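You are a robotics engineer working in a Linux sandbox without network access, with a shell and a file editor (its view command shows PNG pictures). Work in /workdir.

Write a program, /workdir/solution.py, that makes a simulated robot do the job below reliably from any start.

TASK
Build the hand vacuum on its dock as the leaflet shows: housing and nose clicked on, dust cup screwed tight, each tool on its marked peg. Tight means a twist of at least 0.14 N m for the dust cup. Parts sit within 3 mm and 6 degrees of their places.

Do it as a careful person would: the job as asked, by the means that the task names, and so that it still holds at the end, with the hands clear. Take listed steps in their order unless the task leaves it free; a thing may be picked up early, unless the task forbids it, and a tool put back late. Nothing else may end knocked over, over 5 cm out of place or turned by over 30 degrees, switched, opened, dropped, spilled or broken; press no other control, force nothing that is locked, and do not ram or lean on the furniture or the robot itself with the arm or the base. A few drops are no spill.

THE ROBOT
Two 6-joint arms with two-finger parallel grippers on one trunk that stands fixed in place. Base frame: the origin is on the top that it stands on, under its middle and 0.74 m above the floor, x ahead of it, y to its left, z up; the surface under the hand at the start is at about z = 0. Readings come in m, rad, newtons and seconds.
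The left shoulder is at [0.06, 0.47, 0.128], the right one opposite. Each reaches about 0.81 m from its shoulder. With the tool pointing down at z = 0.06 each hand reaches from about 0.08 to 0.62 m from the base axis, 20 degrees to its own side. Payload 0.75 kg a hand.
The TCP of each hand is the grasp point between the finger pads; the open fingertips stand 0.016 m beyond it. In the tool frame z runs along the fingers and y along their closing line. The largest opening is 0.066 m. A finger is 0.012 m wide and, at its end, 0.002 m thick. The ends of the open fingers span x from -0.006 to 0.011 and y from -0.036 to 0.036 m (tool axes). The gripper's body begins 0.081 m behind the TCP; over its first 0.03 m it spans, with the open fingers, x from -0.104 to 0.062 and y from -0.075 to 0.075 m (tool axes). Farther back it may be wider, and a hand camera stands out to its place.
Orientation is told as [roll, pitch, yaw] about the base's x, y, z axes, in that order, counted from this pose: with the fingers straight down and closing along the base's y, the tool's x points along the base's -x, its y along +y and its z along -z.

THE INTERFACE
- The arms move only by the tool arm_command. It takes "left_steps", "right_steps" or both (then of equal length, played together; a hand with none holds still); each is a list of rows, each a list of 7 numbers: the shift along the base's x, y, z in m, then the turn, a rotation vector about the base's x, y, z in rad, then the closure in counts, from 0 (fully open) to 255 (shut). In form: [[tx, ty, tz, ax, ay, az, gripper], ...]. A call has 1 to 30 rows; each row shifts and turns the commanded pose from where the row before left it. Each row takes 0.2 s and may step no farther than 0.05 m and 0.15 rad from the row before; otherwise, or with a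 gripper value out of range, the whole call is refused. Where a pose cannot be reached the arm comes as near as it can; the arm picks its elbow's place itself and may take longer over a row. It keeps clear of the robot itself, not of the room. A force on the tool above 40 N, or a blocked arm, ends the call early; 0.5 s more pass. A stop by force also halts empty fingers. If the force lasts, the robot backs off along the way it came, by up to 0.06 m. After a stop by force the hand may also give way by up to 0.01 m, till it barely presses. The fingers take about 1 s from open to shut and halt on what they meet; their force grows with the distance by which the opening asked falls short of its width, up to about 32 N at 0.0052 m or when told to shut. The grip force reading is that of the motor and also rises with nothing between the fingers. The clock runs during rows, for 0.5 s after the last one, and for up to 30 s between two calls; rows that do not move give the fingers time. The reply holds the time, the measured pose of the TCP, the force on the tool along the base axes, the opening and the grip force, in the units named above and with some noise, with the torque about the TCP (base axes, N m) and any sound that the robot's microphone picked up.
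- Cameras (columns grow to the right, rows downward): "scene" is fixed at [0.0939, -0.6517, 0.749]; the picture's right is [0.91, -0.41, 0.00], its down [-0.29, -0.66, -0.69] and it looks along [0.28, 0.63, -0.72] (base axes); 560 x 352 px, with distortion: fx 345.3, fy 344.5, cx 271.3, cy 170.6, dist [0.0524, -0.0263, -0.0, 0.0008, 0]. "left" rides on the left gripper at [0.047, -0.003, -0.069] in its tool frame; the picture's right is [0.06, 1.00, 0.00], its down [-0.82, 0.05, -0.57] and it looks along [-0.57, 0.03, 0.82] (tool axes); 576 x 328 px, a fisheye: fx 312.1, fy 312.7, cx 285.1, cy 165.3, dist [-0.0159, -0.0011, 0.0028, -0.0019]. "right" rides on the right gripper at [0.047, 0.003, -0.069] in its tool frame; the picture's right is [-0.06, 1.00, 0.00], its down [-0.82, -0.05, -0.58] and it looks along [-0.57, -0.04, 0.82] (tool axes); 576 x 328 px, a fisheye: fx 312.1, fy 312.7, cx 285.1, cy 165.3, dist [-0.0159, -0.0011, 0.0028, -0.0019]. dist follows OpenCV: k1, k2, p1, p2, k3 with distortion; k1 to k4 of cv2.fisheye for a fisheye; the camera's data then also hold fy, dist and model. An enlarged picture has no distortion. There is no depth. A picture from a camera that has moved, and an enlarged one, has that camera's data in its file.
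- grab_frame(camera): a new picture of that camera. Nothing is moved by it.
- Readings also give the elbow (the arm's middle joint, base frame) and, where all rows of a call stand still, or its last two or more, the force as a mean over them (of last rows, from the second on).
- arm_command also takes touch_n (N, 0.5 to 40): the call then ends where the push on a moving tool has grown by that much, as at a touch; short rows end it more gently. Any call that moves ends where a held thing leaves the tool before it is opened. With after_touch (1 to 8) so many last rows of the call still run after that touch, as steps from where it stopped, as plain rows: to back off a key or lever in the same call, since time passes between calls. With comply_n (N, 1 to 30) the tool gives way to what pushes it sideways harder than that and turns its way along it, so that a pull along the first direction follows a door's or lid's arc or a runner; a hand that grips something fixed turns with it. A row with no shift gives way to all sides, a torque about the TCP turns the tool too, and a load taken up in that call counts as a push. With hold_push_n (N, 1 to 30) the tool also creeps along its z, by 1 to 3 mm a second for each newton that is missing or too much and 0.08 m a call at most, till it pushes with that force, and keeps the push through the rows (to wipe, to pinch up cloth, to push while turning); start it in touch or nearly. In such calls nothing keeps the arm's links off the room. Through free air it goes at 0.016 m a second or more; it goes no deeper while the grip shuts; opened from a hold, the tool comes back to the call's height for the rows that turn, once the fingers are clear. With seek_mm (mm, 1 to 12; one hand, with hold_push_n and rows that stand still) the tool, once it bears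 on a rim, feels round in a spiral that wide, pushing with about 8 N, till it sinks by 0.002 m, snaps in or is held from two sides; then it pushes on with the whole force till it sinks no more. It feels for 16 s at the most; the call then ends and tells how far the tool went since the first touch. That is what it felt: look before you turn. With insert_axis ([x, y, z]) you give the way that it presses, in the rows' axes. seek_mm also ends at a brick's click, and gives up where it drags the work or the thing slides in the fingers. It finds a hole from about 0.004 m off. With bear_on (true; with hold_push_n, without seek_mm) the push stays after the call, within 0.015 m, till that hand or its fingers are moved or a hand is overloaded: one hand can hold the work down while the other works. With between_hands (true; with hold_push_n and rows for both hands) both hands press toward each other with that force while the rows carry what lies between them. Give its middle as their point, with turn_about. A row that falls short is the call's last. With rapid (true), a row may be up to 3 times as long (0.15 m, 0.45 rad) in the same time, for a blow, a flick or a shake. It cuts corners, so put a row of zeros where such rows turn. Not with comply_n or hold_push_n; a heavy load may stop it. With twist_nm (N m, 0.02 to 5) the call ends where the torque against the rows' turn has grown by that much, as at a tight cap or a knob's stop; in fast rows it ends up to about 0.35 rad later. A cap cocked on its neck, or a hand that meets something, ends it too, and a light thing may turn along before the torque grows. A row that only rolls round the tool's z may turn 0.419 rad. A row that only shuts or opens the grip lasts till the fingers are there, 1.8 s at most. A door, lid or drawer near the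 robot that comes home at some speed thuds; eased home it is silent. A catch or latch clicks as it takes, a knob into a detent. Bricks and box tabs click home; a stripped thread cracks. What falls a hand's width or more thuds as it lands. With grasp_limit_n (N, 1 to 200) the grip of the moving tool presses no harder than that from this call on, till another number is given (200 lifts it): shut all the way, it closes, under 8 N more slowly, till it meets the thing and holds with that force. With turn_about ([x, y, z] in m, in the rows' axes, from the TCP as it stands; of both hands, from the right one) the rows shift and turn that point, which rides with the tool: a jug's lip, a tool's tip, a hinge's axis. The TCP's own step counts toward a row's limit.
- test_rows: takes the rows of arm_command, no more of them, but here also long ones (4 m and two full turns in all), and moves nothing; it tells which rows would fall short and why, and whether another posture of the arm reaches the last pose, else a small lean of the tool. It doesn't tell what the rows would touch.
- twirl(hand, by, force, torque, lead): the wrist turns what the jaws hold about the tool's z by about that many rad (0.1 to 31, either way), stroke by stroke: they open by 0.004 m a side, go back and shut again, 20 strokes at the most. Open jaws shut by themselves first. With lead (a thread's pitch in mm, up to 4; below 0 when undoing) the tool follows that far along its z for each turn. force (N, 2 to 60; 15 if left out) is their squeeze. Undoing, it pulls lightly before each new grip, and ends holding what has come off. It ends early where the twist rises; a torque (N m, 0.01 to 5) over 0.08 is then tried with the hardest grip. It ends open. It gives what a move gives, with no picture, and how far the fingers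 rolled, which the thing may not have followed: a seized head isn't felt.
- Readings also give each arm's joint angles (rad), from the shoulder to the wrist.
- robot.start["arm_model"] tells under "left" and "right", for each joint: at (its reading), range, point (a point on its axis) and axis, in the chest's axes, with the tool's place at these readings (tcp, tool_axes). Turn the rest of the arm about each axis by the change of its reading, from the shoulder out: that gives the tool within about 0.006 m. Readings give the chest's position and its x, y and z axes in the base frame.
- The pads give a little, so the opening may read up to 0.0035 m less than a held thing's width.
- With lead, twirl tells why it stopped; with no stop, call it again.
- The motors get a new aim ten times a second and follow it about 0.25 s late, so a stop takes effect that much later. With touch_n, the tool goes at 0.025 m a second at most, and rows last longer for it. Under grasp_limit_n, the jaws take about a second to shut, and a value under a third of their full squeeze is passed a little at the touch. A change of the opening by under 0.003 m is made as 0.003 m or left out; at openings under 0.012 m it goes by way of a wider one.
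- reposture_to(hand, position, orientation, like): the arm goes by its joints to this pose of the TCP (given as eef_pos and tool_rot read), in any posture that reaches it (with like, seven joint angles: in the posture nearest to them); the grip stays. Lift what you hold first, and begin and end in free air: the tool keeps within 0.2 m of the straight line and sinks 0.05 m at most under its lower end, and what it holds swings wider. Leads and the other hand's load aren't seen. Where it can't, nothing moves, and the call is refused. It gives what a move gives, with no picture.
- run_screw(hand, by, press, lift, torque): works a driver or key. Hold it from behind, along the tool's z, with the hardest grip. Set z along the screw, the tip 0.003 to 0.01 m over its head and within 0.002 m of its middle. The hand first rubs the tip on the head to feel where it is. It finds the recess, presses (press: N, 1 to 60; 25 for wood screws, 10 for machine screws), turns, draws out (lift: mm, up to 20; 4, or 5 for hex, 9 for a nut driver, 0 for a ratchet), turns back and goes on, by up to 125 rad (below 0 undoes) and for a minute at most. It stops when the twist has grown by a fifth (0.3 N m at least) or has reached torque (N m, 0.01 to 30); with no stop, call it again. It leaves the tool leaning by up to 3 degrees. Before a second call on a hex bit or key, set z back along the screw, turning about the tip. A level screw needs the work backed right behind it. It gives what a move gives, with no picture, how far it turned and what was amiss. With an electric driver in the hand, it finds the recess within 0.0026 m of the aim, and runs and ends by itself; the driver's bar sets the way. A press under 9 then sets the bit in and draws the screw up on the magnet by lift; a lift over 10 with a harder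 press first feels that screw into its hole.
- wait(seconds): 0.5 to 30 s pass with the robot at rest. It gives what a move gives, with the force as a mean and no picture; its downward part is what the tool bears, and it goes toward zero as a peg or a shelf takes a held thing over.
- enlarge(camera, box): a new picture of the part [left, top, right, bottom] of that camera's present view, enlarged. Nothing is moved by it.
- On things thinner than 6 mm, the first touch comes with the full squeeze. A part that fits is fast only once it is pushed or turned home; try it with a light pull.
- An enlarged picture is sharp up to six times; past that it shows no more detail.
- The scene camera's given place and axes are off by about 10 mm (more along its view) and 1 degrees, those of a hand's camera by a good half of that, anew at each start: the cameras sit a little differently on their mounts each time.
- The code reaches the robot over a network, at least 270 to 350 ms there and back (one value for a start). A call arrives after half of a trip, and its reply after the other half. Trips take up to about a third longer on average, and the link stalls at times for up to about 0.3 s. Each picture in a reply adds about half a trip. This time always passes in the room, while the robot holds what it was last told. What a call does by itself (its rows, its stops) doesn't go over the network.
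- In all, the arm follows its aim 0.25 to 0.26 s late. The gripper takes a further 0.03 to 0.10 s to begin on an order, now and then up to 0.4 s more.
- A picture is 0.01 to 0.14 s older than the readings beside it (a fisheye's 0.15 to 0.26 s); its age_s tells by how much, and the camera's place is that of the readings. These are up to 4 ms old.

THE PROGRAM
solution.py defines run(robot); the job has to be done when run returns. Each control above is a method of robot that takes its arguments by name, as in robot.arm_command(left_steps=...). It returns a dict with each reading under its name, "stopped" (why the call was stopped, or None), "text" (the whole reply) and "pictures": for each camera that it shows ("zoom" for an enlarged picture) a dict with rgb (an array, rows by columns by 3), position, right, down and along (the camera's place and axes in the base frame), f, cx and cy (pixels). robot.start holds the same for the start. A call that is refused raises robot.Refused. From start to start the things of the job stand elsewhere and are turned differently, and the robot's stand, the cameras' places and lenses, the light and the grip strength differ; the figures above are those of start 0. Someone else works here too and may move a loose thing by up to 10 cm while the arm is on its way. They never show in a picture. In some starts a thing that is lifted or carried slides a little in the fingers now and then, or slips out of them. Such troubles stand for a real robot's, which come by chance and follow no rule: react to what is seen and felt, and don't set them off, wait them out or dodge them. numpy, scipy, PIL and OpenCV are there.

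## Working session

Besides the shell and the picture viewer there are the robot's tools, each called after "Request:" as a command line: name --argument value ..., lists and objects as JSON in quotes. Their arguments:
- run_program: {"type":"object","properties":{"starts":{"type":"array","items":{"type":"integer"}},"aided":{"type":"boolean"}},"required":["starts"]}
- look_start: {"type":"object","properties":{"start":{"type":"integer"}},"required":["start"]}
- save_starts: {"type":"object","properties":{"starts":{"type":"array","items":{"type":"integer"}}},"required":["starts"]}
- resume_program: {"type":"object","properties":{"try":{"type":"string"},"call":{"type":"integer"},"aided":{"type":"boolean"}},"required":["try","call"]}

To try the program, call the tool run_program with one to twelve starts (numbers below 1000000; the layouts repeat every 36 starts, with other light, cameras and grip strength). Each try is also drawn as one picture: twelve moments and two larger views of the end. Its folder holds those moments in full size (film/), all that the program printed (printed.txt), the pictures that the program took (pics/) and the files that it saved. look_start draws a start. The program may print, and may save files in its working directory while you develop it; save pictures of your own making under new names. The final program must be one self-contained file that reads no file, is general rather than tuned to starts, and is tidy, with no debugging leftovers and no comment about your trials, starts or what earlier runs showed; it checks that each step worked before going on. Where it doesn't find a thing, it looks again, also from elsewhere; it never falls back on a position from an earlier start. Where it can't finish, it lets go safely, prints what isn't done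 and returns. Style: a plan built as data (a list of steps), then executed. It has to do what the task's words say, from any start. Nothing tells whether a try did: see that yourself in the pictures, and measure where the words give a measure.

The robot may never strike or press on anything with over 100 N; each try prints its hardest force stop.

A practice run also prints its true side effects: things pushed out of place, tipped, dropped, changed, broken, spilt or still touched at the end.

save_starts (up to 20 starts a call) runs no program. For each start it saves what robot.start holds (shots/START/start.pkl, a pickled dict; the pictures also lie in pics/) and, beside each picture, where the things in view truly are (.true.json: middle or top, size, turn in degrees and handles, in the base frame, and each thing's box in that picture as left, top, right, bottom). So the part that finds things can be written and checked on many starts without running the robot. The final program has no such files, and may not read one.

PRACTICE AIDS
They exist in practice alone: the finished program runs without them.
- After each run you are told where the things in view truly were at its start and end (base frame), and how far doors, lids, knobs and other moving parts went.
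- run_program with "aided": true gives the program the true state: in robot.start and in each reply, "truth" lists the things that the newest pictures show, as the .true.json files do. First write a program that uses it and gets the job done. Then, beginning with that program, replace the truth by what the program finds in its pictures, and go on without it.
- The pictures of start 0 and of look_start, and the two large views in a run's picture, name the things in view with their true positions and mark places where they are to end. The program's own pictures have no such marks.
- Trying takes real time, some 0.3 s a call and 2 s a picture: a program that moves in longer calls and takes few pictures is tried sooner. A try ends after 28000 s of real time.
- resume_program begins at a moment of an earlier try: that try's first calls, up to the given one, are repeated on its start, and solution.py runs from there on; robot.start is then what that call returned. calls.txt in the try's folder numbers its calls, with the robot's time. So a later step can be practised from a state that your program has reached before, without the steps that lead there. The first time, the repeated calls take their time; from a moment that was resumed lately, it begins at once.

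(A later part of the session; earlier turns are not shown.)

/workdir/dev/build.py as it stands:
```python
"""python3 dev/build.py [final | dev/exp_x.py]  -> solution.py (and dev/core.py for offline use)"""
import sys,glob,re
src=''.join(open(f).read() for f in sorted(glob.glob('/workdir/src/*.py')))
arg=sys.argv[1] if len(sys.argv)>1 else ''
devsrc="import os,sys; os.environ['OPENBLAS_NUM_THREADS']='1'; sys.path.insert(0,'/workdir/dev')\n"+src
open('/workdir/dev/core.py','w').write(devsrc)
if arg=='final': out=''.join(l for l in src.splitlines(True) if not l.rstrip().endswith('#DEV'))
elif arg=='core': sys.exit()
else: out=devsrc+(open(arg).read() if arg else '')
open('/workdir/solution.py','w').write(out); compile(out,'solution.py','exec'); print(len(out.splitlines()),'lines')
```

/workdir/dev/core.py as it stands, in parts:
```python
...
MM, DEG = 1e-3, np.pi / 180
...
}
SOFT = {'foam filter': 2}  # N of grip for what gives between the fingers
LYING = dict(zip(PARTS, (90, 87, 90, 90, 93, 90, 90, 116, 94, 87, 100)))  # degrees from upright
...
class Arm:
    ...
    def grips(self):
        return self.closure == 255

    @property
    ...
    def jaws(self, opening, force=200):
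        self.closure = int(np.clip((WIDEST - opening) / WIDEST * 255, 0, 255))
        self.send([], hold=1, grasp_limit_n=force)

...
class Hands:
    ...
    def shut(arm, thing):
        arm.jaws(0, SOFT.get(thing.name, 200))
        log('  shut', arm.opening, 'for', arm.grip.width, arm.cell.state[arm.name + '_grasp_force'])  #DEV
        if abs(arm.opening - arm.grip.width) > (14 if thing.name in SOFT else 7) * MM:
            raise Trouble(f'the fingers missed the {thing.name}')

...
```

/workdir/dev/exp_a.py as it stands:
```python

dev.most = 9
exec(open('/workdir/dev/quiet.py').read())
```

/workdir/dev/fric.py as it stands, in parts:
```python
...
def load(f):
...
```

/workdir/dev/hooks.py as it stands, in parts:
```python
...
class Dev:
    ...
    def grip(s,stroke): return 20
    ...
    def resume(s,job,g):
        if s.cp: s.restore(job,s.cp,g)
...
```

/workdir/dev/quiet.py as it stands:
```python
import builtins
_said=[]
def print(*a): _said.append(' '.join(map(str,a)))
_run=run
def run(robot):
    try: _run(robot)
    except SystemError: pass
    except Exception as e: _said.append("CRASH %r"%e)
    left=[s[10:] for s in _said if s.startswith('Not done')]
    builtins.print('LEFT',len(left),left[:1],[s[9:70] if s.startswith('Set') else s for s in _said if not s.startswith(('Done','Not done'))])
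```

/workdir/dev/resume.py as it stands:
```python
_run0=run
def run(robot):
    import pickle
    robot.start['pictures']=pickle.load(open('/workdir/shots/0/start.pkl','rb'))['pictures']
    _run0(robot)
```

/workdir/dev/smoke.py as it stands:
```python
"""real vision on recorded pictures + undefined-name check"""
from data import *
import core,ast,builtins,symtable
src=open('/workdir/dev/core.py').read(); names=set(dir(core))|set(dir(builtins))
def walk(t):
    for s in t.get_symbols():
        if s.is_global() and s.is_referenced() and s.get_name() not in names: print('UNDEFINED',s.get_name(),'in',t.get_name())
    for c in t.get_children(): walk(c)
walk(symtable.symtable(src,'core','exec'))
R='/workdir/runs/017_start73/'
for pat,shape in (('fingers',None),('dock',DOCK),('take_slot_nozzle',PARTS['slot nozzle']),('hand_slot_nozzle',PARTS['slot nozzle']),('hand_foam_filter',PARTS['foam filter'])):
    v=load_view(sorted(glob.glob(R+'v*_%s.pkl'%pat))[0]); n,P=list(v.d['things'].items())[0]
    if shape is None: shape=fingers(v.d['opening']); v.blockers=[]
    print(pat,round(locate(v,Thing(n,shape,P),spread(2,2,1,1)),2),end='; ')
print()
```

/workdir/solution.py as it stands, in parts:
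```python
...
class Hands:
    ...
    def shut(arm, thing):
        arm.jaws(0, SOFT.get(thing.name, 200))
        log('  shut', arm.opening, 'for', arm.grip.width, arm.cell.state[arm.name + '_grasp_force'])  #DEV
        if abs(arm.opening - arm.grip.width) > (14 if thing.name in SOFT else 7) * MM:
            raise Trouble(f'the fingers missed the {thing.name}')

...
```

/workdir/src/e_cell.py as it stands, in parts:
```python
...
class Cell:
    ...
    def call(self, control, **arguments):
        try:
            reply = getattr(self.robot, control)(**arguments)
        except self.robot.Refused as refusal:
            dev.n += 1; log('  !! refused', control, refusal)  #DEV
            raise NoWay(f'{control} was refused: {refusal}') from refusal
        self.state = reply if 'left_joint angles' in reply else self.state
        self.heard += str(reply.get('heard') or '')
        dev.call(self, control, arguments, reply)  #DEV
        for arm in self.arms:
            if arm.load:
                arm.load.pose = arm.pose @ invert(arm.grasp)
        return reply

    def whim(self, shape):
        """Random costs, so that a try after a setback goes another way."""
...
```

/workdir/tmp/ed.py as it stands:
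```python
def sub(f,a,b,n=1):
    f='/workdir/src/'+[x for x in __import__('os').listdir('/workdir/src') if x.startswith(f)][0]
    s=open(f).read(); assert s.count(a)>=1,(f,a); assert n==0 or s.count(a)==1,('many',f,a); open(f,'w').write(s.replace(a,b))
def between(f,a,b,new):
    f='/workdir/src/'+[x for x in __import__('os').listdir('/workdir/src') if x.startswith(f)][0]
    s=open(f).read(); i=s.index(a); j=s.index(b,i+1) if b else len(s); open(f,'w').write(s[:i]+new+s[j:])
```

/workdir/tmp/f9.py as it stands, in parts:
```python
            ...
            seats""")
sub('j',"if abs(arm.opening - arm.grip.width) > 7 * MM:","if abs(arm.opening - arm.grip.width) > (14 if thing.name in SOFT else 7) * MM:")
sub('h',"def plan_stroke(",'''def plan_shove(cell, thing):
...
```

```bash
cd /workdir/tmp; python3 - <<'E'
from ed import *
sub('b',"SOFT = {'foam filter': 2}  # N of grip for what gives between the fingers","SOFT = {'foam filter': 4 * MM}  # how far the fingers press into what gives")
sub('d',"        return self.closure == 255\n","        return self.closure == 255 or self.load is not None\n")
sub('j',"        arm.jaws(0, SOFT.get(thing.name, 200))\n","        arm.jaws(arm.grip.width - SOFT[thing.name] if thing.name in SOFT else 0)\n")
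sub('j',"> (14 if thing.name in SOFT else 7) * MM:","> 7 * MM:")
sub('j',"""        if arm.load:
            self.cell.call('wait', seconds=1.5)
""","""        if arm.load:
            if arm.load.name in SOFT:
                arm.jaws(0, force=2)
            self.cell.call('wait', seconds=1.5)
""")
E
cd /workdir; grep -n "MM = \|^MM" src/*.py | head -3; python3 dev/build.py dev/exp_a.py; cd dev; timeout 550 python3 smoke.py 2>&1 | tail -20; grep -n "checkpoint review\|checkpoint put_slot\|checkpoint put_foam" ../runs/028_start188/log.txt; ls ../runs | tail -15
```

```text
src/a_geometry.py:25:MM, DEG = 1e-3, np.pi / 180
2448 lines
UNDEFINED z in top
UNDEFINED x0 in top
UNDEFINED x1 in top
UNDEFINED y0 in top
UNDEFINED y1 in top
UNDEFINED box in top
UNDEFINED place in top
UNDEFINED step in top
fingers 0.71; dock 0.54; take_slot_nozzle 0.61; hand_slot_nozzle 0.56; hand_foam_filter 0.31; 
264: 191   400   86 checkpoint put_foam_filter call 191
536: 433   865  113 checkpoint put_slot_nozzle call 433
749: 592  1213  144 checkpoint review call 592
026_start175
026_start177
026_start178
028_start165
028_start166
028_start168
028_start175
028_start181
028_start182
028_start183
028_start186
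028_start188
028_start194
028_start195
028_start199
```

```bash
cd /workdir; cat > dev/exp_b.py <<'E'
dev.most = 5
dev.cp = '/workdir/runs/028_start188/cp_review.pkl'
exec(open('/workdir/dev/resume.py').read())
E
python3 dev/build.py dev/exp_b.py
```

```text
2448 lines
```

Request:
resume_program --try "028_start188" --call 592

```text
start 188: the program ran to its end; ended at 1452 s after 105 calls; force stops 0; side effects: none; picture: runs/029_start188/film.png
truly, at the start (base frame, m): charging dock middle [0.395, -0.037, 0.029], turned -98.0 degrees; battery handle middle [0.205, -0.084, 0.047], turned -84.0 degrees; fan motor middle [0.201, -0.009, 0.032], turned 18.0 degrees; foam filter middle [0.365, 0.17, 0.023], turned -90.0 degrees; pleated filter middle [0.302, 0.151, 0.03], turned 0.0 degrees; mesh shroud middle [0.199, 0.069, 0.038], turned -22.0 degrees; slot nozzle middle [0.32, -0.228, 0.055], turned 130.0 degrees; dusting brush middle [0.645, -0.31, 0.017], turned 91.0 degrees; wide nozzle middle [0.371, -0.329, 0.041], turned -48.0 degrees; motor housing middle [0.49, 0.225, 0.037], turned -113.0 degrees; dust cup middle [0.209, -0.321, 0.037], turned -133.0 degrees; nose cone middle [0.374, -0.415, 0.03], turned -142.0 degrees; hand vacuum board middle [0.335, -0.03, 0.006], turned -90.0 degrees; hand vacuum leaflet middle [0.605, -0.03, 0.133], turned -90.0 degrees
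truly, at the end (base frame, m): charging dock middle [0.396, -0.036, 0.029], turned -98.0 degrees; battery handle middle [0.405, 0.028, 0.063], turned -42.0 degrees; fan motor middle [0.405, 0.028, 0.106], turned -32.0 degrees; foam filter middle [0.405, 0.028, 0.145], turned -87.0 degrees; pleated filter middle [0.405, 0.028, 0.174], turned -58.0 degrees; mesh shroud middle [0.405, 0.028, 0.172], turned -31.0 degrees; slot nozzle middle [0.404, -0.04, 0.071], turned -98.0 degrees; dusting brush middle [0.396, -0.085, 0.054], turned -19.0 degrees; wide nozzle middle [0.39, -0.128, 0.057], turned -98.0 degrees; motor housing middle [0.405, 0.028, 0.127], turned -180.0 degrees; dust cup middle [0.405, 0.028, 0.178], turned 106.0 degrees; nose cone middle [0.405, 0.028, 0.227], turned -136.0 degrees
Setback: the work has come apart
Done: put the slot nozzle on the dock
Done: look over the work
```

```bash
cd /workdir; python3 dev/build.py dev/exp_a.py
```

```text
2448 lines
```

Request:
run_program --starts '[204,201,224,202,211,226,221,209,212,215,220,227]'

```text
start 204: the program ran to its end; ended at 1255 s after 613 calls; force stops 0; side effects: none; picture: runs/030_start204/film.png
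truly, at the start (base frame, m): charging dock middle [0.315, -0.03, 0.029], turned -90.0 degrees; battery handle middle [0.184, 0.218, 0.047], turned -45.0 degrees; fan motor middle [0.208, 0.021, 0.032], turned 72.0 degrees; foam filter middle [0.444, -0.023, 0.023], turned 70.0 degrees; pleated filter middle [0.411, 0.289, 0.03], turned -124.0 degrees; mesh shroud middle [0.207, -0.119, 0.038], turned -122.0 degrees; slot nozzle middle [0.477, -0.09, 0.055], turned -22.0 degrees; dusting brush middle [0.402, -0.312, 0.038], turned 118.0 degrees; wide nozzle middle [0.32, -0.261, 0.041], turned -173.0 degrees; motor housing middle [0.328, 0.203, 0.037], turned 35.0 degrees; dust cup middle [0.23, -0.334, 0.037], turned -18.0 degrees; nose cone middle [0.51, -0.392, 0.026], turned 89.0 degrees; hand vacuum board middle [0.335, -0.03, 0.006], turned -90.0 degrees; hand vacuum leaflet middle [0.612, -0.015, 0.133], turned -90.0 degrees
truly, at the end (base frame, m): charging dock middle [0.315, -0.03, 0.029], turned -90.0 degrees; battery handle middle [0.314, 0.035, 0.063], turned -85.0 degrees; fan motor middle [0.315, 0.035, 0.106], turned 49.0 degrees; pleated filter middle [0.315, 0.035, 0.174], turned -144.0 degrees; mesh shroud middle [0.314, 0.035, 0.172], turned 168.0 degrees; slot nozzle middle [0.323, -0.032, 0.071], turned -89.0 degrees; dusting brush middle [0.323, -0.077, 0.054], turned 117.0 degrees; wide nozzle middle [0.324, -0.122, 0.057], turned -90.0 degrees; motor housing middle [0.314, 0.035, 0.127], turned 37.0 degrees; dust cup middle [0.314, 0.035, 0.178], turned 82.0 degrees; nose cone middle [0.314, 0.035, 0.227], turned 149.0 degrees
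LEFT 0 [] ['the right arm was stopped: stopped in row 1 (right hand): the', 'the right arm was stopped: stopped in row 4 (right hand): the']

start 201: the program ran to its end; ended at 1270 s after 611 calls; force stops 0; side effects: none; picture: runs/030_start201/film.png
truly, at the start (base frame, m): charging dock middle [0.308, -0.02, 0.029], turned -90.0 degrees; battery handle middle [0.207, 0.14, 0.047], turned -83.0 degrees; fan motor middle [0.132, 0.26, 0.02], turned 92.0 degrees; foam filter middle [0.431, 0.051, 0.023], turned 165.0 degrees; pleated filter middle [0.456, 0.304, 0.03], turned 55.0 degrees; mesh shroud middle [0.216, -0.106, 0.038], turned -126.0 degrees; slot nozzle middle [0.308, -0.226, 0.055], turned 24.0 degrees; dusting brush middle [0.394, -0.409, 0.038], turned 48.0 degrees; wide nozzle middle [0.478, -0.372, 0.041], turned -52.0 degrees; motor housing middle [0.287, 0.282, 0.037], turned -130.0 degrees; dust cup middle [0.201, -0.354, 0.037], turned -74.0 degrees; nose cone middle [0.443, -0.275, 0.03], turned -85.0 degrees; hand vacuum board middle [0.328, -0.02, 0.006], turned -90.0 degrees; hand vacuum leaflet middle [0.605, -0.03, 0.133], turned -90.0 degrees
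truly, at the end (base frame, m): charging dock middle [0.308, -0.02, 0.029], turned -90.0 degrees; battery handle middle [0.309, 0.045, 0.063], turned -116.0 degrees; foam filter middle [0.309, 0.045, 0.145], turned 46.0 degrees; pleated filter middle [0.309, 0.045, 0.174], turned -87.0 degrees; mesh shroud middle [0.31, 0.045, 0.172], turned 171.0 degrees; slot nozzle middle [0.317, -0.022, 0.071], turned -90.0 degrees; dusting brush middle [0.316, -0.068, 0.054], turned -102.0 degrees; wide nozzle middle [0.317, -0.112, 0.057], turned 90.0 degrees; motor housing middle [0.309, 0.045, 0.127], turned 165.0 degrees; dust cup middle [0.309, 0.045, 0.178], turned 124.0 degrees; nose cone middle [0.309, 0.045, 0.227], turned -148.0 degrees
LEFT 0 [] ['the left arm was stopped: stopped in row 1 (left hand): the h', 'the foam filter is no longer where it was', 'the left arm was stopped: stopped in row 1 (left hand): the h']

start 224: the program ran to its end; ended at 853 s after 428 calls; force stops 0; side effects: none; picture: runs/030_start224/film.png
truly, at the start (base frame, m): charging dock middle [0.395, -0.037, 0.029], turned -98.0 degrees; battery handle middle [0.205, -0.084, 0.047], turned -84.0 degrees; fan motor middle [0.201, -0.009, 0.032], turned 18.0 degrees; foam filter middle [0.365, 0.17, 0.023], turned -90.0 degrees; pleated filter middle [0.302, 0.151, 0.03], turned 0.0 degrees; mesh shroud middle [0.199, 0.069, 0.038], turned -23.0 degrees; slot nozzle middle [0.32, -0.228, 0.055], turned 130.0 degrees; dusting brush middle [0.645, -0.311, 0.017], turned 91.0 degrees; wide nozzle middle [0.371, -0.329, 0.041], turned -48.0 degrees; motor housing middle [0.49, 0.224, 0.037], turned -113.0 degrees; dust cup middle [0.209, -0.321, 0.037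], turned -133.0 degrees; nose cone middle [0.374, -0.415, 0.03], turned -142.0 degrees; hand vacuum board middle [0.335, -0.03, 0.006], turned -90.0 degrees; hand vacuum leaflet middle [0.605, -0.03, 0.133], turned -90.0 degrees
truly, at the end (base frame, m): charging dock middle [0.395, -0.037, 0.029], turned -98.0 degrees; battery handle middle [0.405, 0.028, 0.063], turned -52.0 degrees; fan motor middle [0.405, 0.028, 0.106], turned -44.0 degrees; foam filter middle [0.361, 0.172, 0.023], turned -94.0 degrees; pleated filter middle [0.302, 0.151, 0.03], turned 0.0 degrees; mesh shroud middle [0.199, 0.069, 0.038], turned -23.0 degrees; slot nozzle middle [0.32, -0.228, 0.055], turned 130.0 degrees; dusting brush middle [0.645, -0.311, 0.017], turned 91.0 degrees; wide nozzle middle [0.371, -0.329, 0.041], turned -48.0 degrees; motor housing middle [0.405, 0.028, 0.127], turned -103.0 degrees; dust cup middle [0.203, -0.315, 0.037], turned 135.0 degrees; nose cone middle [0.374, -0.415, 0.03], turned -142.0 degrees
LEFT 11 ['put the foam filter on the motor housing'] ['the left arm was stopped: stopped in row 1 (left hand): the h', 'the left arm was stopped: stopped in row 1 (left hand): the h', 'the left arm was stopped: stopped in row 1 (left hand): the h', 'the left arm was stopped: stopped in row 1 (left hand): the h', 'the left arm was stopped: stopped in row 1 (left hand): the h', 'the left arm was stopped: stopped in row 1 (left hand): the h', 'the left arm was stopped: stopped in row 1 (left hand): the h', 'the left arm was stopped: stopped in row 1 (left hand): the h', 'the left arm was stopped: stopped in row 1 (left hand): the h', 'the left arm was stopped: stopped in row 1 (left hand): the h']

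start 202: the program ran to its end; ended at 1237 s after 655 calls; force stops 0; side effects: none; picture: runs/030_start202/film.png
truly, at the start (base frame, m): charging dock middle [0.403, -0.07, 0.029], turned -83.0 degrees; battery handle middle [0.221, 0.071, 0.047], turned 30.0 degrees; fan motor middle [0.212, -0.099, 0.032], turned -9.0 degrees; foam filter middle [0.401, 0.186, 0.023], turned -157.0 degrees; pleated filter middle [0.439, 0.278, 0.03], turned -81.0 degrees; mesh shroud middle [0.209, -0.189, 0.038], turned 114.0 degrees; slot nozzle middle [0.312, -0.139, 0.055], turned -177.0 degrees; dusting brush middle [0.286, -0.048, 0.038], turned -163.0 degrees; wide nozzle middle [0.439, -0.465, 0.012], turned -80.0 degrees; motor housing middle [0.354, 0.293, 0.037], turned -93.0 degrees; dust cup middle [0.198, -0.281, 0.037], turned -110.0 degrees; nose cone middle [0.286, -0.382, 0.03], turned -13.0 degrees; hand vacuum board middle [0.335, -0.03, 0.006], turned -90.0 degrees; hand vacuum leaflet middle [0.609, -0.061, 0.133], turned -91.0 degrees
truly, at the end (base frame, m): charging dock middle [0.404, -0.071, 0.029], turned -83.0 degrees; battery handle middle [0.396, -0.006, 0.063], turned 0.0 degrees; fan motor middle [0.397, -0.006, 0.106], turned 22.0 degrees; foam filter middle [0.396, -0.006, 0.145], turned -130.0 degrees; pleated filter middle [0.396, -0.006, 0.174], turned -145.0 degrees; mesh shroud middle [0.397, -0.006, 0.172], turned 60.0 degrees; slot nozzle middle [0.412, -0.071, 0.071], turned -83.0 degrees; dusting brush middle [0.418, -0.116, 0.054], turned 164.0 degrees; wide nozzle middle [0.423, -0.16, 0.057], turned -83.0 degrees; motor housing middle [0.396, -0.006, 0.127], turned 163.0 degrees; dust cup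 middle [0.396, -0.006, 0.178], turned 59.0 degrees; nose cone middle [0.396, -0.006, 0.227], turned 102.0 degrees
LEFT 0 [] ['the wide nozzle cannot be set down with this grip', 'the wide nozzle cannot be set down with this grip']

start 211: the program ran to its end; ended at 971 s after 446 calls; force stops 0; side effects: none; picture: runs/030_start211/film.png
truly, at the start (base frame, m): charging dock middle [0.371, -0.056, 0.029], turned 3.0 degrees; battery handle middle [0.186, 0.285, 0.047], turned 4.0 degrees; fan motor middle [0.131, 0.071, 0.019], turned 71.0 degrees; foam filter middle [0.379, 0.131, 0.023], turned 49.0 degrees; pleated filter middle [0.428, 0.202, 0.03], turned 54.0 degrees; mesh shroud middle [0.258, -0.404, 0.038], turned -82.0 degrees; slot nozzle middle [0.433, -0.19, 0.055], turned 3.0 degrees; dusting brush middle [0.381, -0.418, 0.038], turned -29.0 degrees; wide nozzle middle [0.527, -0.355, 0.012], turned -10.0 degrees; motor housing middle [0.359, 0.354, 0.037], turned 154.0 degrees; dust cup middle [0.186, -0.274, 0.037], turned 152.0 degrees; nose cone middle [0.29, -0.237, 0.03], turned -116.0 degrees; hand vacuum board middle [0.335, -0.03, 0.006], turned -90.0 degrees; hand vacuum leaflet middle [0.605, -0.03, 0.133], turned -90.0 degrees
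truly, at the end (base frame, m): charging dock middle [0.371, -0.056, 0.029], turned 3.0 degrees; battery handle middle [0.306, -0.059, 0.063], turned -74.0 degrees; fan motor middle [0.307, -0.059, 0.106], turned 148.0 degrees; foam filter middle [0.377, 0.124, 0.023], turned 74.0 degrees; pleated filter middle [0.428, 0.202, 0.03], turned 54.0 degrees; mesh shroud middle [0.258, -0.404, 0.038], turned -82.0 degrees; slot nozzle middle [0.433, -0.19, 0.055], turned 3.0 degrees; dusting brush middle [0.381, -0.418, 0.038], turned -29.0 degrees; wide nozzle middle [0.527, -0.355, 0.012], turned -10.0 degrees; motor housing middle [0.306, -0.059, 0.127], turned -24.0 degrees; dust cup middle [0.219, -0.304, 0.056], turned 131.0 degrees; nose cone middle [0.29, -0.237, 0.03], turned -116.0 degrees
LEFT 11 ['put the foam filter on the motor housing'] ['the left arm was stopped: stopped in row 1 (left hand): the h', 'the left arm was stopped: stopped in row 1 (left hand): the h', 'the left arm was stopped: stopped in row 1 (left hand): the h', 'the left arm was stopped: stopped in row 1 (left hand): the h', 'the right arm was stopped: stopped in row 1 (right hand): the', 'the left arm was stopped: stopped in row 1 (left hand): the h', 'the right arm was stopped: stopped in row 1 (right hand): the', 'the left arm was stopped: stopped in row 1 (left hand): the h', 'the left arm was stopped: stopped in row 1 (left hand): the h', 'the left arm was stopped: stopped in row 1 (left hand): the h']

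start 226: the program ran to its end; ended at 1021 s after 533 calls; force stops 0; side effects: none; picture: runs/030_start226/film.png
truly, at the start (base frame, m): charging dock middle [0.404, 0.031, 0.029], turned -91.0 degrees; battery handle middle [0.208, 0.117, 0.047], turned 126.0 degrees; fan motor middle [0.266, 0.315, 0.032], turned 146.0 degrees; foam filter middle [0.445, -0.153, 0.023], turned 151.0 degrees; pleated filter middle [0.447, 0.265, 0.03], turned -178.0 degrees; mesh shroud middle [0.235, -0.191, 0.038], turned 102.0 degrees; slot nozzle middle [0.327, -0.189, 0.055], turned 30.0 degrees; dusting brush middle [0.486, -0.345, 0.038], turned -38.0 degrees; wide nozzle middle [0.322, -0.306, 0.041], turned 102.0 degrees; motor housing middle [0.39, 0.378, 0.031], turned 0.0 degrees; dust cup middle [0.221, -0.334, 0.037], turned -42.0 degrees; nose cone middle [0.35, -0.389, 0.03], turned -155.0 degrees; hand vacuum board middle [0.335, -0.03, 0.006], turned -90.0 degrees; hand vacuum leaflet middle [0.605, -0.03, 0.133], turned -90.0 degrees
truly, at the end (base frame, m): charging dock middle [0.404, 0.031, 0.029], turned -91.0 degrees; battery handle middle [0.404, 0.095, 0.063], turned 133.0 degrees; fan motor middle [0.403, 0.095, 0.106], turned 66.0 degrees; pleated filter middle [0.404, 0.095, 0.174], turned 132.0 degrees; mesh shroud middle [0.404, 0.096, 0.172], turned -172.0 degrees; slot nozzle middle [0.412, 0.029, 0.071], turned 89.0 degrees; dusting brush middle [0.412, -0.016, 0.054], turned -35.0 degrees; wide nozzle middle [0.411, -0.061, 0.057], turned 89.0 degrees; motor housing middle [0.404, 0.095, 0.127], turned 29.0 degrees; dust cup middle [0.404, 0.095, 0.178], turned 105.0 degrees; nose cone middle [0.404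, 0.095, 0.227], turned -176.0 degrees
LEFT 0 [] []

start 221: the program ran to its end; ended at 914 s after 448 calls; force stops 0; side effects: none; picture: runs/030_start221/film.png
truly, at the start (base frame, m): charging dock middle [0.377, -0.008, 0.029], turned -89.0 degrees; battery handle middle [0.116, 0.322, 0.025], turned 89.0 degrees; fan motor middle [0.243, 0.361, 0.032], turned -126.0 degrees; foam filter middle [0.435, 0.21, 0.023], turned -61.0 degrees; pleated filter middle [0.316, 0.399, 0.03], turned -80.0 degrees; mesh shroud middle [0.124, -0.086, 0.021], turned 89.0 degrees; slot nozzle middle [0.464, -0.068, 0.055], turned -29.0 degrees; dusting brush middle [0.34, -0.179, 0.038], turned -142.0 degrees; wide nozzle middle [0.466, -0.271, 0.041], turned -69.0 degrees; motor housing middle [0.416, 0.455, 0.037], turned 153.0 degrees; dust cup middle [0.245, -0.274, 0.037], turned -115.0 degrees; nose cone middle [0.396, -0.283, 0.03], turned -175.0 degrees; hand vacuum board middle [0.335, 0.07, 0.006], turned -90.0 degrees; hand vacuum leaflet middle [0.61, 0.087, 0.133], turned -89.0 degrees
truly, at the end (base frame, m): charging dock middle [0.377, -0.008, 0.029], turned -89.0 degrees; battery handle middle [0.377, 0.057, 0.063], turned -41.0 degrees; fan motor middle [0.376, 0.056, 0.106], turned 76.0 degrees; foam filter middle [0.309, 0.187, 0.023], turned -49.0 degrees; pleated filter middle [0.316, 0.399, 0.03], turned -80.0 degrees; mesh shroud middle [0.124, -0.086, 0.021], turned 89.0 degrees; slot nozzle middle [0.464, -0.068, 0.055], turned -29.0 degrees; dusting brush middle [0.34, -0.179, 0.038], turned -142.0 degrees; wide nozzle middle [0.466, -0.271, 0.041], turned -69.0 degrees; motor housing middle [0.377, 0.057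, 0.127], turned -164.0 degrees; dust cup middle [0.236, -0.275, 0.037], turned -178.0 degrees; nose cone middle [0.396, -0.283, 0.03], turned -175.0 degrees
LEFT 11 ['put the foam filter on the motor housing'] ['the motor housing is no longer where it was', 'the left arm was stopped: stopped in row 1 (left hand): the h', 'the left arm was stopped: stopped in row 1 (left hand): the h', 'the left arm was stopped: stopped in row 1 (left hand): the h', 'the left arm was stopped: stopped in row 1 (left hand): the h', 'the left arm was stopped: stopped in row 1 (left hand): the h', 'the left arm was stopped: stopped in row 1 (left hand): the h', 'the left arm was stopped: stopped in row 1 (left hand): the h', 'the left arm was stopped: stopped in row 1 (left hand): the h', 'the left arm was stopped: stopped in row 1 (left hand): the h']

start 209: the program ran to its end; ended at 810 s after 402 calls; force stops 0; side effects: none; picture: runs/030_start209/film.png
truly, at the start (base frame, m): charging dock middle [0.352, -0.038, 0.029], turned -72.0 degrees; battery handle middle [0.262, 0.343, 0.047], turned 165.0 degrees; fan motor middle [0.185, 0.276, 0.032], turned 17.0 degrees; foam filter middle [0.43, 0.151, 0.023], turned -150.0 degrees; pleated filter middle [0.539, 0.273, 0.015], turned 91.0 degrees; mesh shroud middle [0.215, -0.192, 0.038], turned -20.0 degrees; slot nozzle middle [0.376, -0.206, 0.055], turned 0.0 degrees; dusting brush middle [0.469, -0.408, 0.038], turned -32.0 degrees; wide nozzle middle [0.385, -0.338, 0.041], turned -16.0 degrees; motor housing middle [0.376, 0.333, 0.037], turned -75.0 degrees; dust cup middle [0.24, -0.359, 0.037], turned -13.0 degrees; nose cone middle [0.302, -0.435, 0.026], turned 0.0 degrees; hand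 vacuum board middle [0.335, -0.03, 0.006], turned -90.0 degrees; hand vacuum leaflet middle [0.605, -0.03, 0.133], turned -90.0 degrees
truly, at the end (base frame, m): charging dock middle [0.352, -0.038, 0.029], turned -72.0 degrees; battery handle middle [0.332, 0.023, 0.063], turned -167.0 degrees; fan motor middle [0.332, 0.023, 0.106], turned -43.0 degrees; foam filter middle [0.336, 0.144, 0.023], turned -164.0 degrees; pleated filter middle [0.539, 0.273, 0.015], turned 91.0 degrees; mesh shroud middle [0.215, -0.192, 0.038], turned -20.0 degrees; slot nozzle middle [0.376, -0.206, 0.055], turned 0.0 degrees; dusting brush middle [0.469, -0.408, 0.038], turned -32.0 degrees; wide nozzle middle [0.385, -0.338, 0.041], turned -16.0 degrees; motor housing middle [0.332, 0.023, 0.127], turned 41.0 degrees; dust cup middle [0.242, -0.351, 0.037], turned 76.0 degrees; nose cone middle [0.302, -0.435, 0.026], turned -1.0 degrees
LEFT 11 ['put the foam filter on the motor housing'] ['the left arm was stopped: stopped in row 1 (left hand): the h', 'the left arm was stopped: stopped in row 1 (left hand): the h', 'the left arm was stopped: stopped in row 1 (left hand): the h', 'the left arm was stopped: stopped in row 1 (left hand): the h', 'the foam filter is no longer where it was', 'the left arm was stopped: stopped in row 1 (left hand): the h', 'the left arm was stopped: stopped in row 1 (left hand): the h', 'the left arm was stopped: stopped in row 1 (left hand): the h', 'the left arm was stopped: stopped in row 1 (left hand): the h', 'the left arm was stopped: stopped in row 1 (left hand): the h']

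start 212: the program ran to its end; ended at 919 s after 449 calls; force stops 0; side effects: none; picture: runs/030_start212/film.png
truly, at the start (base frame, m): charging dock middle [0.315, -0.03, 0.029], turned -90.0 degrees; battery handle middle [0.281, 0.146, 0.047], turned -86.0 degrees; fan motor middle [0.243, 0.301, 0.032], turned 40.0 degrees; foam filter middle [0.4, 0.135, 0.023], turned 107.0 degrees; pleated filter middle [0.41, 0.312, 0.03], turned 128.0 degrees; mesh shroud middle [0.22, -0.009, 0.038], turned 168.0 degrees; slot nozzle middle [0.454, -0.211, 0.055], turned -2.0 degrees; dusting brush middle [0.451, -0.537, 0.026], turned -27.0 degrees; wide nozzle middle [0.3, -0.26, 0.041], turned -81.0 degrees; motor housing middle [0.416, 0.242, 0.037], turned 116.0 degrees; dust cup middle [0.221, -0.389, 0.037], turned 40.0 degrees; nose cone middle [0.324, -0.404, 0.03], turned -73.0 degrees; hand vacuum board middle [0.335, -0.03, 0.006], turned -90.0 degrees; hand vacuum leaflet middle [0.605, -0.03, 0.133], turned -90.0 degrees
truly, at the end (base frame, m): charging dock middle [0.315, -0.03, 0.029], turned -90.0 degrees; battery handle middle [0.315, 0.036, 0.063], turned -106.0 degrees; fan motor middle [0.316, 0.036, 0.106], turned -40.0 degrees; foam filter middle [0.438, 0.157, 0.023], turned -132.0 degrees; pleated filter middle [0.41, 0.312, 0.03], turned 128.0 degrees; mesh shroud middle [0.22, -0.009, 0.038], turned 168.0 degrees; slot nozzle middle [0.454, -0.211, 0.055], turned -2.0 degrees; dusting brush middle [0.451, -0.537, 0.026], turned -27.0 degrees; wide nozzle middle [0.3, -0.26, 0.041], turned -81.0 degrees; motor housing middle [0.315, 0.036, 0.127], turned 73.0 degrees; dust cup middle [0.216, -0.382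, 0.037], turned 126.0 degrees; nose cone middle [0.324, -0.404, 0.03], turned -73.0 degrees
LEFT 11 ['put the foam filter on the motor housing'] ['the left arm was stopped: stopped in row 1 (left hand): the h', 'the left arm was stopped: stopped in row 1 (left hand): the h', 'the left arm was stopped: stopped in row 1 (left hand): the h', 'the left arm was stopped: stopped in row 1 (left hand): the h', 'the left arm was stopped: stopped in row 1 (left hand): the h', 'the left arm was stopped: stopped in row 5 (left hand): the h', 'the left arm was stopped: stopped in row 1 (left hand): the h', 'the left arm was stopped: stopped in row 1 (left hand): the h', 'the left arm was stopped: stopped in row 1 (left hand): the h', 'the left arm was stopped: stopped in row 1 (left hand): the h']

start 215: the program ran to its end; ended at 1203 s after 607 calls; force stops 0; side effects: none; picture: runs/030_start215/film.png
truly, at the start (base frame, m): charging dock middle [0.315, -0.03, 0.029], turned -90.0 degrees; battery handle middle [0.209, -0.079, 0.047], turned -170.0 degrees; fan motor middle [0.135, 0.087, 0.02], turned 90.0 degrees; foam filter middle [0.414, 0.056, 0.023], turned -81.0 degrees; pleated filter middle [0.466, 0.278, 0.03], turned -4.0 degrees; mesh shroud middle [0.259, -0.465, 0.021], turned 1.0 degrees; slot nozzle middle [0.472, -0.085, 0.055], turned -114.0 degrees; dusting brush middle [0.527, -0.395, 0.017], turned -98.0 degrees; wide nozzle middle [0.29, -0.313, 0.041], turned 33.0 degrees; motor housing middle [0.344, 0.204, 0.037], turned -169.0 degrees; dust cup middle [0.222, -0.331, 0.037], turned -165.0 degrees; nose cone middle [0.407, -0.418, 0.03], turned 67.0 degrees; hand vacuum board middle [0.335, -0.03, 0.006], turned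 -90.0 degrees; hand vacuum leaflet middle [0.605, -0.03, 0.133], turned -90.0 degrees
truly, at the end (base frame, m): charging dock middle [0.315, -0.029, 0.029], turned -90.0 degrees; battery handle middle [0.316, 0.036, 0.063], turned -122.0 degrees; fan motor middle [0.316, 0.036, 0.106], turned -95.0 degrees; foam filter middle [0.316, 0.037, 0.145], turned 49.0 degrees; pleated filter middle [0.316, 0.037, 0.174], turned 73.0 degrees; mesh shroud middle [0.316, 0.036, 0.172], turned 122.0 degrees; slot nozzle middle [0.324, -0.031, 0.071], turned -90.0 degrees; dusting brush middle [0.323, -0.076, 0.054], turned 41.0 degrees; wide nozzle middle [0.323, -0.121, 0.057], turned 90.0 degrees; motor housing middle [0.316, 0.036, 0.127], turned 68.0 degrees; dust cup middle [0.316, 0.036, 0.178], turned 104.0 degrees; nose cone middle [0.316, 0.036, 0.227], turned -150.0 degrees
LEFT 0 [] ['the left arm was stopped: stopped in row 1 (left hand): the h', 'the left arm was stopped: stopped in row 1 (left hand): the h']

start 220: the program ran to its end; ended at 1249 s after 650 calls; force stops 0; side effects: none; picture: runs/030_start220/film.png
truly, at the start (base frame, m): charging dock middle [0.344, -0.036, 0.029], turned 177.0 degrees; battery handle middle [0.211, 0.111, 0.047], turned 17.0 degrees; fan motor middle [0.258, 0.373, 0.032], turned 52.0 degrees; foam filter middle [0.321, 0.137, 0.023], turned 9.0 degrees; pleated filter middle [0.42, 0.397, 0.03], turned -105.0 degrees; mesh shroud middle [0.262, -0.185, 0.038], turned 75.0 degrees; slot nozzle middle [0.423, -0.139, 0.055], turned -14.0 degrees; dusting brush middle [0.389, -0.233, 0.038], turned 36.0 degrees; wide nozzle middle [0.475, -0.334, 0.041], turned -147.0 degrees; motor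 housing middle [0.447, 0.33, 0.037], turned 123.0 degrees; dust cup middle [0.177, -0.249, 0.037], turned 162.0 degrees; nose cone middle [0.299, -0.333, 0.03], turned 13.0 degrees; hand vacuum board middle [0.335, 0.02, 0.006], turned -90.0 degrees; hand vacuum leaflet middle [0.61, 0.027, 0.133], turned -89.0 degrees
truly, at the end (base frame, m): charging dock middle [0.344, -0.036, 0.029], turned 177.0 degrees; battery handle middle [0.41, -0.04, 0.063], turned -37.0 degrees; fan motor middle [0.41, -0.041, 0.106], turned -62.0 degrees; foam filter middle [0.41, -0.04, 0.145], turned 143.0 degrees; pleated filter middle [0.41, -0.04, 0.174], turned -159.0 degrees; mesh shroud middle [0.41, -0.04, 0.172], turned 42.0 degrees; slot nozzle middle [0.343, -0.044, 0.071], turned 177.0 degrees; dusting brush middle [0.298, -0.042, 0.054], turned 14.0 degrees; wide nozzle middle [0.252, -0.039, 0.057], turned 178.0 degrees; motor housing middle [0.41, -0.04, 0.127], turned 114.0 degrees; dust cup middle [0.41, -0.04, 0.178], turned -165.0 degrees; nose cone middle [0.41, -0.04, 0.227], turned 163.0 degrees
LEFT 0 [] ['the right arm was stopped: stopped in row 1 (right hand): the', 'the right arm was stopped: stopped in row 1 (right hand): the', 'the right arm was stopped: stopped in row 1 (right hand): the', 'the left arm was stopped: stopped in row 1 (left hand): the h']

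start 227: the program ran to its end; ended at 847 s after 407 calls; force stops 0; side effects: none; picture: runs/030_start227/film.png
truly, at the start (base frame, m): charging dock middle [0.359, -0.146, 0.029], turned -178.0 degrees; battery handle middle [0.2, -0.035, 0.047], turned 141.0 degrees; fan motor middle [0.247, 0.289, 0.032], turned 25.0 degrees; foam filter middle [0.458, 0.149, 0.023], turned 37.0 degrees; pleated filter middle [0.346, 0.236, 0.03], turned -110.0 degrees; mesh shroud middle [0.189, -0.2, 0.038], turned 36.0 degrees; slot nozzle middle [0.41, 0.092, 0.055], turned -136.0 degrees; dusting brush middle [0.463, -0.458, 0.017], turned -179.0 degrees; wide nozzle middle [0.33, -0.407, 0.041], turned -17.0 degrees; motor housing middle [0.376, 0.323, 0.037], turned -110.0 degrees; dust cup middle [0.258, -0.316, 0.037], turned 45.0 degrees; nose cone middle [0.447, -0.268, 0.03], turned -117.0 degrees; hand vacuum board middle [0.335, -0.03, 0.006], turned -90.0 degrees; hand vacuum leaflet middle [0.61, -0.028, 0.133], turned -89.0 degrees
truly, at the end (base frame, m): charging dock middle [0.359, -0.146, 0.029], turned -178.0 degrees; battery handle middle [0.425, -0.144, 0.063], turned 107.0 degrees; fan motor middle [0.425, -0.144, 0.106], turned 77.0 degrees; foam filter middle [0.465, 0.145, 0.023], turned 30.0 degrees; pleated filter middle [0.346, 0.236, 0.03], turned -110.0 degrees; mesh shroud middle [0.189, -0.2, 0.038], turned 36.0 degrees; slot nozzle middle [0.41, 0.092, 0.055], turned -136.0 degrees; dusting brush middle [0.463, -0.458, 0.017], turned -179.0 degrees; wide nozzle middle [0.33, -0.407, 0.041], turned -17.0 degrees; motor housing middle [0.425, -0.144, 0.127], turned 130.0 degrees; dust cup middle [0.252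, -0.31, 0.037], turned 135.0 degrees; nose cone middle [0.447, -0.268, 0.03], turned -117.0 degrees
LEFT 11 ['put the foam filter on the motor housing'] ['the left arm was stopped: stopped in row 1 (left hand): the h', 'the left arm was stopped: stopped in row 1 (left hand): the h', 'the left arm was stopped: stopped in row 1 (left hand): the h', 'the left arm was stopped: stopped in row 1 (left hand): the h', 'the left arm was stopped: stopped in row 1 (left hand): the h', 'the left arm was stopped: stopped in row 1 (left hand): the h', 'the left arm was stopped: stopped in row 1 (left hand): the h', 'the left arm was stopped: stopped in row 1 (left hand): the h', 'the left arm was stopped: stopped in row 1 (left hand): the h', 'the left arm was stopped: stopped in row 1 (left hand): the h']
```

```bash
cd /workdir; grep -h "TROUBLE" runs/030_*/log.txt | cut -c18-260 | sort | uniq -c | sort -rn | head -20; echo; awk '/===== put the foam/{p=1} p' runs/030_start224/log.txt | grep -v "follow\|kept\|checkpoint\|  spot\|stops so far\|settle" | cut -c1-260 | head -30
```

```text
     60 #### TROUBLE the left arm was stopped: stopped in row 1 (left hand): the held thing left the tool; the commanded pose is now the measured one
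      6 OUBLE', trouble); dev.trouble()  #DEV
      6 #### TROUBLE the right arm was stopped: stopped in row 1 (right hand): the held thing left the tool; the commanded pose is now the measured one
      2 #### TROUBLE the wide nozzle cannot be set down with this grip
      2 #### TROUBLE the foam filter is no longer where it was
      1 #### TROUBLE the right arm was stopped: stopped in row 4 (right hand): the held thing left the tool; the commanded pose is now the measured one
      1 #### TROUBLE the motor housing is no longer where it was
      1 #### TROUBLE the left arm was stopped: stopped in row 5 (left hand): the held thing left the tool; the commanded pose is now the measured one

 189   372   59 ===== put the foam filter on the motor housing
 189   372   59   !! reset left
 194   381   59 look foam filter [('foam', 35, 0.97, 0), ('foam', 35, 0.95, 176), ('foam', 35, 0.95, 180), ('foam', 16, 0.52, 90), ('foam', 14, 0.41, 90), ('foam', 14, 0.4, 90)]
 194   381   59   fit [[0.6  0.64]] [0.3649 0.1693 0.0234] 0.1
 194   381   60 plan 0.64 left tilt 15 direct
 197   385   60 reach foam filter left score 0.6 share 0.89 [-0.3  0.3  0.9  0.  -0.1  0. ]
 200   391   60   !! arm_command stopped in row 1 (left hand): the held thing left the tool; the commanded pose is now the measured one {'stopped in row 1 (left hand)': 'the held thing left the tool; the commanded pose is now the measured one'}
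 200   391   60 ##### TROUBLE the left arm was stopped: stopped in row 1 (left hand): the held thing left the tool; the commanded pose is now the measured one
 200   391   60    at [('carry_out', 2196), ('put', 2336), ('fetch', 2331), ('take', 1980), ('shut', 1973), ('jaws', 979), ('send', 897)]
 202   394   60   !! reset left
 204   399   60   !! reset right
 209   407   60 dock again [[0.54 0.5 ]] [-2.4 -0.6 -1.1 -0.   0.3 -0.2]
 214   418   61   compare [[0.48, 0.5], [0.5, 0.52]] base moved [1.5 0.6 0.2] lean 0.2
 214   418   61    error [-0.1  0.1  0.1] lean 0.4 yaw -0.0
 214   418   61 ===== put the foam filter on the motor housing
 218   428   61 look foam filter [('foam', 35, 0.99, 0), ('foam', 35, 0.98, 0), ('foam', 35, 0.95, 180), ('foam', 17, 0.47, 90), ('foam', 16, 0.46, 90), ('foam', 16, 0.45, 90)]
 218   428   61   fit [[0.58 0.67]] [0.3671 0.1697 0.0235] 0.2
 218   428   62 plan 0.7 left tilt 15 direct
 221   432   62 reach foam filter left score 0.64 share 0.93 [-0.5  0.2 -0.2  0.   0.1 -0. ]
 224   438   62   !! arm_command stopped in row 1 (left hand): the held thing left the tool; the commanded pose is now the measured one {'stopped in row 1 (left hand)': 'the held thing left the tool; the commanded pose is now the measured one'}
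 224   438   62 ##### TROUBLE the left arm was stopped: stopped in row 1 (left hand): the held thing left the tool; the commanded pose is now the measured one
 224   438   62    at [('carry_out', 2196), ('put', 2336), ('fetch', 2331), ('take', 1980), ('shut', 1973), ('jaws', 979), ('send', 897)]
 226   441   62   !! reset left
 228   447   62   !! reset right
 233   454   62 dock again [[0.54 0.51]] [-1.2 -0.  -0.   0.2  0.1  0. ]
 238   469   63   compare [[0.49, 0.49], [0.51, 0.52]] base moved [1.  1.2 0.5] lean 0.2
 238   469   63    error [-0.1  0.2  0.1] lean 0.4 yaw -0.0
 238   469   63 ===== put the foam filter on the motor housing
 242   476   64 look foam filter [('foam', 35, 0.98, 1), ('foam', 35, 0.97, 0), ('foam', 34, 0.94, 180), ('foam', 15, 0.43, 90), ('foam', 15, 0.43, 90), ('foam', 14, 0.41, 90)]
 242   476   64   fit [[0.61 0.64]] [0.364  0.1717 0.0236] 0.2
```

```bash
cd /workdir; for s in 204 201 224 202 211 226 221 209 212 215 220 227; do echo "== $s"; awk '/===== put the foam/{p=1} /===== put the pleated/{p=0} p' runs/030_start$s/log.txt | grep "shut\|TROUBLE\|in hand\|sink" | cut -c1-110 | awk '{ if ($4=="shut") printf "shut %s %s | ", $5, $8; else if ($4=="#####") printf "T@%s | ", $1; else if ($4=="sink") printf "s "; else printf "hand %s | ", $6 } END {print ""}'; done
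```

```text
== 204
T@213 | hand 2196), | shut 0.0334 2.1 | hand 0.5 | hand 0.43 | s s s s 
== 201
shut 0.0334 1.5 | T@174 | hand 0.56 | hand 0.55 | s s T@206 | shut 0.0338 1.8 | T@235 | hand 0.54 | hand 0.55 | s s shut 0.0336 1.9 | hand 0.52 | hand 0.49 | s s s s 
== 224
T@200 | hand 2196), | T@224 | hand 2196), | T@249 | hand 2196), | T@274 | hand 2196), | T@298 | hand 2196), | T@322 | hand 2196), | T@348 | hand 2196), | T@372 | hand 2196), | T@398 | hand 2196), | T@424 | hand 2196), | hand  | hand shut | hand  | 
== 202
shut 0.0338 1.7 | hand 0.63 | hand 0.54 | s s s s 
== 211
T@221 | hand 2196), | T@245 | hand 2196), | T@269 | hand 2196), | T@295 | hand 2196), | T@321 | hand 2196), | T@344 | hand 2196), | T@371 | hand 2196), | T@394 | hand 2196), | T@418 | hand 2196), | T@442 | hand 2196), | hand  | hand shut | hand  | 
== 226
shut 0.0338 2.6 | hand 0.49 | hand 0.48 | s s s s 
== 221
T@240 | hand 2196), | shut 0.0333 1.9 | T@265 | hand 0.5 | hand 0.51 | s s T@300 | hand 2196), | T@324 | hand 2196), | T@348 | hand 2196), | T@372 | hand 2196), | T@396 | hand 2196), | T@420 | hand 2196), | T@444 | hand 2196), | hand  | hand shut | hand  | 
== 209
T@179 | hand 2196), | T@204 | hand 2196), | T@228 | hand 2196), | T@253 | hand 2196), | T@274 | T@302 | hand 2196), | T@326 | hand 2196), | T@350 | hand 2196), | T@374 | hand 2196), | T@398 | hand 2196), | hand  | hand shut | hand  | 
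== 212
T@167 | hand 2196), | T@191 | hand 2196), | T@216 | hand 2196), | shut 0.0331 1.8 | T@243 | hand 0.58 | hand 0.54 | s s T@278 | hand 2196), | shut 0.0334 1.5 | hand 0.54 | hand 0.5 | s T@312 | hand 2196), | hand 0.51 | hand 0.57 | s s T@348 | hand 2196), | shut 0.0333 1.4 | T@373 | hand 0.52 | hand 0.57 | s s T@409 | hand 2196), | shut 0.0326 11.8 | T@434 | hand  | hand 0.57 | hand 0.54 | s s 
== 215
shut 0.033 3.5 | T@187 | hand 0.57 | hand 0.53 | s s shut 0.0333 3.1 | T@223 | hand 0.55 | hand 0.58 | s s shut 0.0336 1.2 | hand 0.58 | hand 0.49 | s s s s 
== 220
shut 0.0329 2.8 | T@195 | hand 0.52 | hand 0.53 | s s T@232 | hand 2196), | T@258 | hand 2196), | T@282 | hand 2196), | shut 0.0335 1.9 | hand 0.52 | hand 0.45 | s s s s 
== 227
T@182 | hand 2196), | T@206 | hand 2196), | T@231 | hand 2196), | T@255 | hand 2196), | T@279 | hand 2196), | T@305 | hand 2196), | T@330 | hand 2196), | T@355 | hand 2196), | T@379 | hand 2196), | T@403 | hand 2196), | hand  | hand shut | hand  | 
```

```bash
cd /workdir/tmp; python3 - <<'E'
from ed import *
sub('b',"SOFT = {'foam filter': 4 * MM}  # how far the fingers press into what gives","SOFT = {'foam filter': 2}  # N of grip for what gives between the fingers")
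sub('d',"        return self.closure == 255 or self.load is not None\n","        return self.closure == 255\n")
sub('j',"        arm.jaws(arm.grip.width - SOFT[thing.name] if thing.name in SOFT else 0)\n","        arm.jaws(0, SOFT.get(thing.name, 200))\n")
sub('j',"abs(arm.opening - arm.grip.width) > 7 * MM:","abs(arm.opening - arm.grip.width) > (14 if thing.name in SOFT else 7) * MM:")
sub('j',"""            if arm.load.name in SOFT:
                arm.jaws(0, force=2)
""","")
E
cd /workdir; python3 dev/build.py final; diff solution.py tmp/final_v1.py
```

```text
2388 lines
18c18
< from scipy.optimize import approx_fprime
---
> from scipy.optimize import least_squares
526d525
< RAGGED = {'dusting brush': 1.3}  # makes up for edges that no smooth shape meets well
759c758
<             scores[key] = met @ weights / (weights.sum() + 5) * RAGGED.get(things[key[0]].name, 1)
---
>             scores[key] = met @ weights / (weights.sum() + 5)
763,777d761
< def align_mouth(view, thing):
<     """Turns the slot nozzle as its black mouth lies, if the view shows that."""
<     if thing.name != 'slot nozzle' or unit(local(thing.pose, view.eye) - thing.shape.height * UP)[2] < 0.3:
<         return
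<     spots = grid(*[np.arange(-70, 70) * 0.2 * MM] * 2, [thing.shape.height]).reshape(140, 140, 3)
<     grey = sample(view.rgb.astype(np.float32), view.project(carry(thing.pose, spots))).sum(2)
<     grey = cv2.GaussianBlur(grey, (0, 0), 1.5)
<     count, blobs = cv2.connectedComponents(np.uint8(grey < np.percentile(grey, (5, 20)).mean()))
<     for mouth in (spots[blobs == k, :2] for k in range(1, count) if np.sum(blobs == k) > 1200):
<         variances, axes = np.linalg.eigh(np.cov(mouth.T))
<         angle = wrap(np.arctan2(-axes[0, 1], axes[1, 1]), np.pi)
<         if (abs(np.sqrt(variances) / MM - (1.25, 5.05)) < (0.2, 0.3)).all():
<             thing.pose = thing.pose @ pose(axes=about(2, angle))
< 
< 
784,785c768,769
<     if thing.name == 'slot nozzle' and lean(prior) < 0.3:
<         unsure = unsure * (1, 1, 1, 1, 1, 0.05)  # its outline hardly tells how it is turned
---
>     if thing.name == 'slot nozzle' and lean(prior) < 0.3 and unit(view.eye - carry(prior, 85 * MM * UP))[2] < 0.5:
>         unsure = unsure * (1, 1, 1, 1, 1, 0.05)  # its spin shows only from above
794d777
<     align_mouth(view, thing)
992c975
< ARM_FOOT = Turned([(0, 0), (125, 0), (125, 35), (107, 80), (97, 170), (0, 170)])
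---
> ARM_FOOT = Turned([(0, 0), (120, 0), (120, 35), (102, 80), (92, 170), (0, 170)])
1222c1205
<             terms = [offsets.ravel() / np.tile([1, 0.5, 0.5, 2.5, 2, 2], 2) / DEG,
---
>             terms = [offsets.ravel() / np.tile([0.8, 0.5, 0.5, 2, 1.5, 1.5], 2) / DEG,
1232,1236c1215,1217
<         x, trust = np.zeros(27), 1
<         for _ in range(6):
<             x -= np.linalg.lstsq((approx_fprime(x, misfit, 1e-6).T * trust).T, misfit(x) * trust, rcond=None)[0]
<             trust = (1 + (misfit(x) / 2.5) ** 2) ** -0.25
<         offsets, mounts, dock.pose = unpack(x)
---
>         solution = least_squares(misfit, np.zeros(27), loss='soft_l1', f_scale=2.5, x_scale=0.01,
>                                  max_nfev=12, ftol=1e-3)
>         offsets, mounts, dock.pose = unpack(solution.x)
1823,1824d1803
<         for view in views:
<             align_mouth(view, thing)
```

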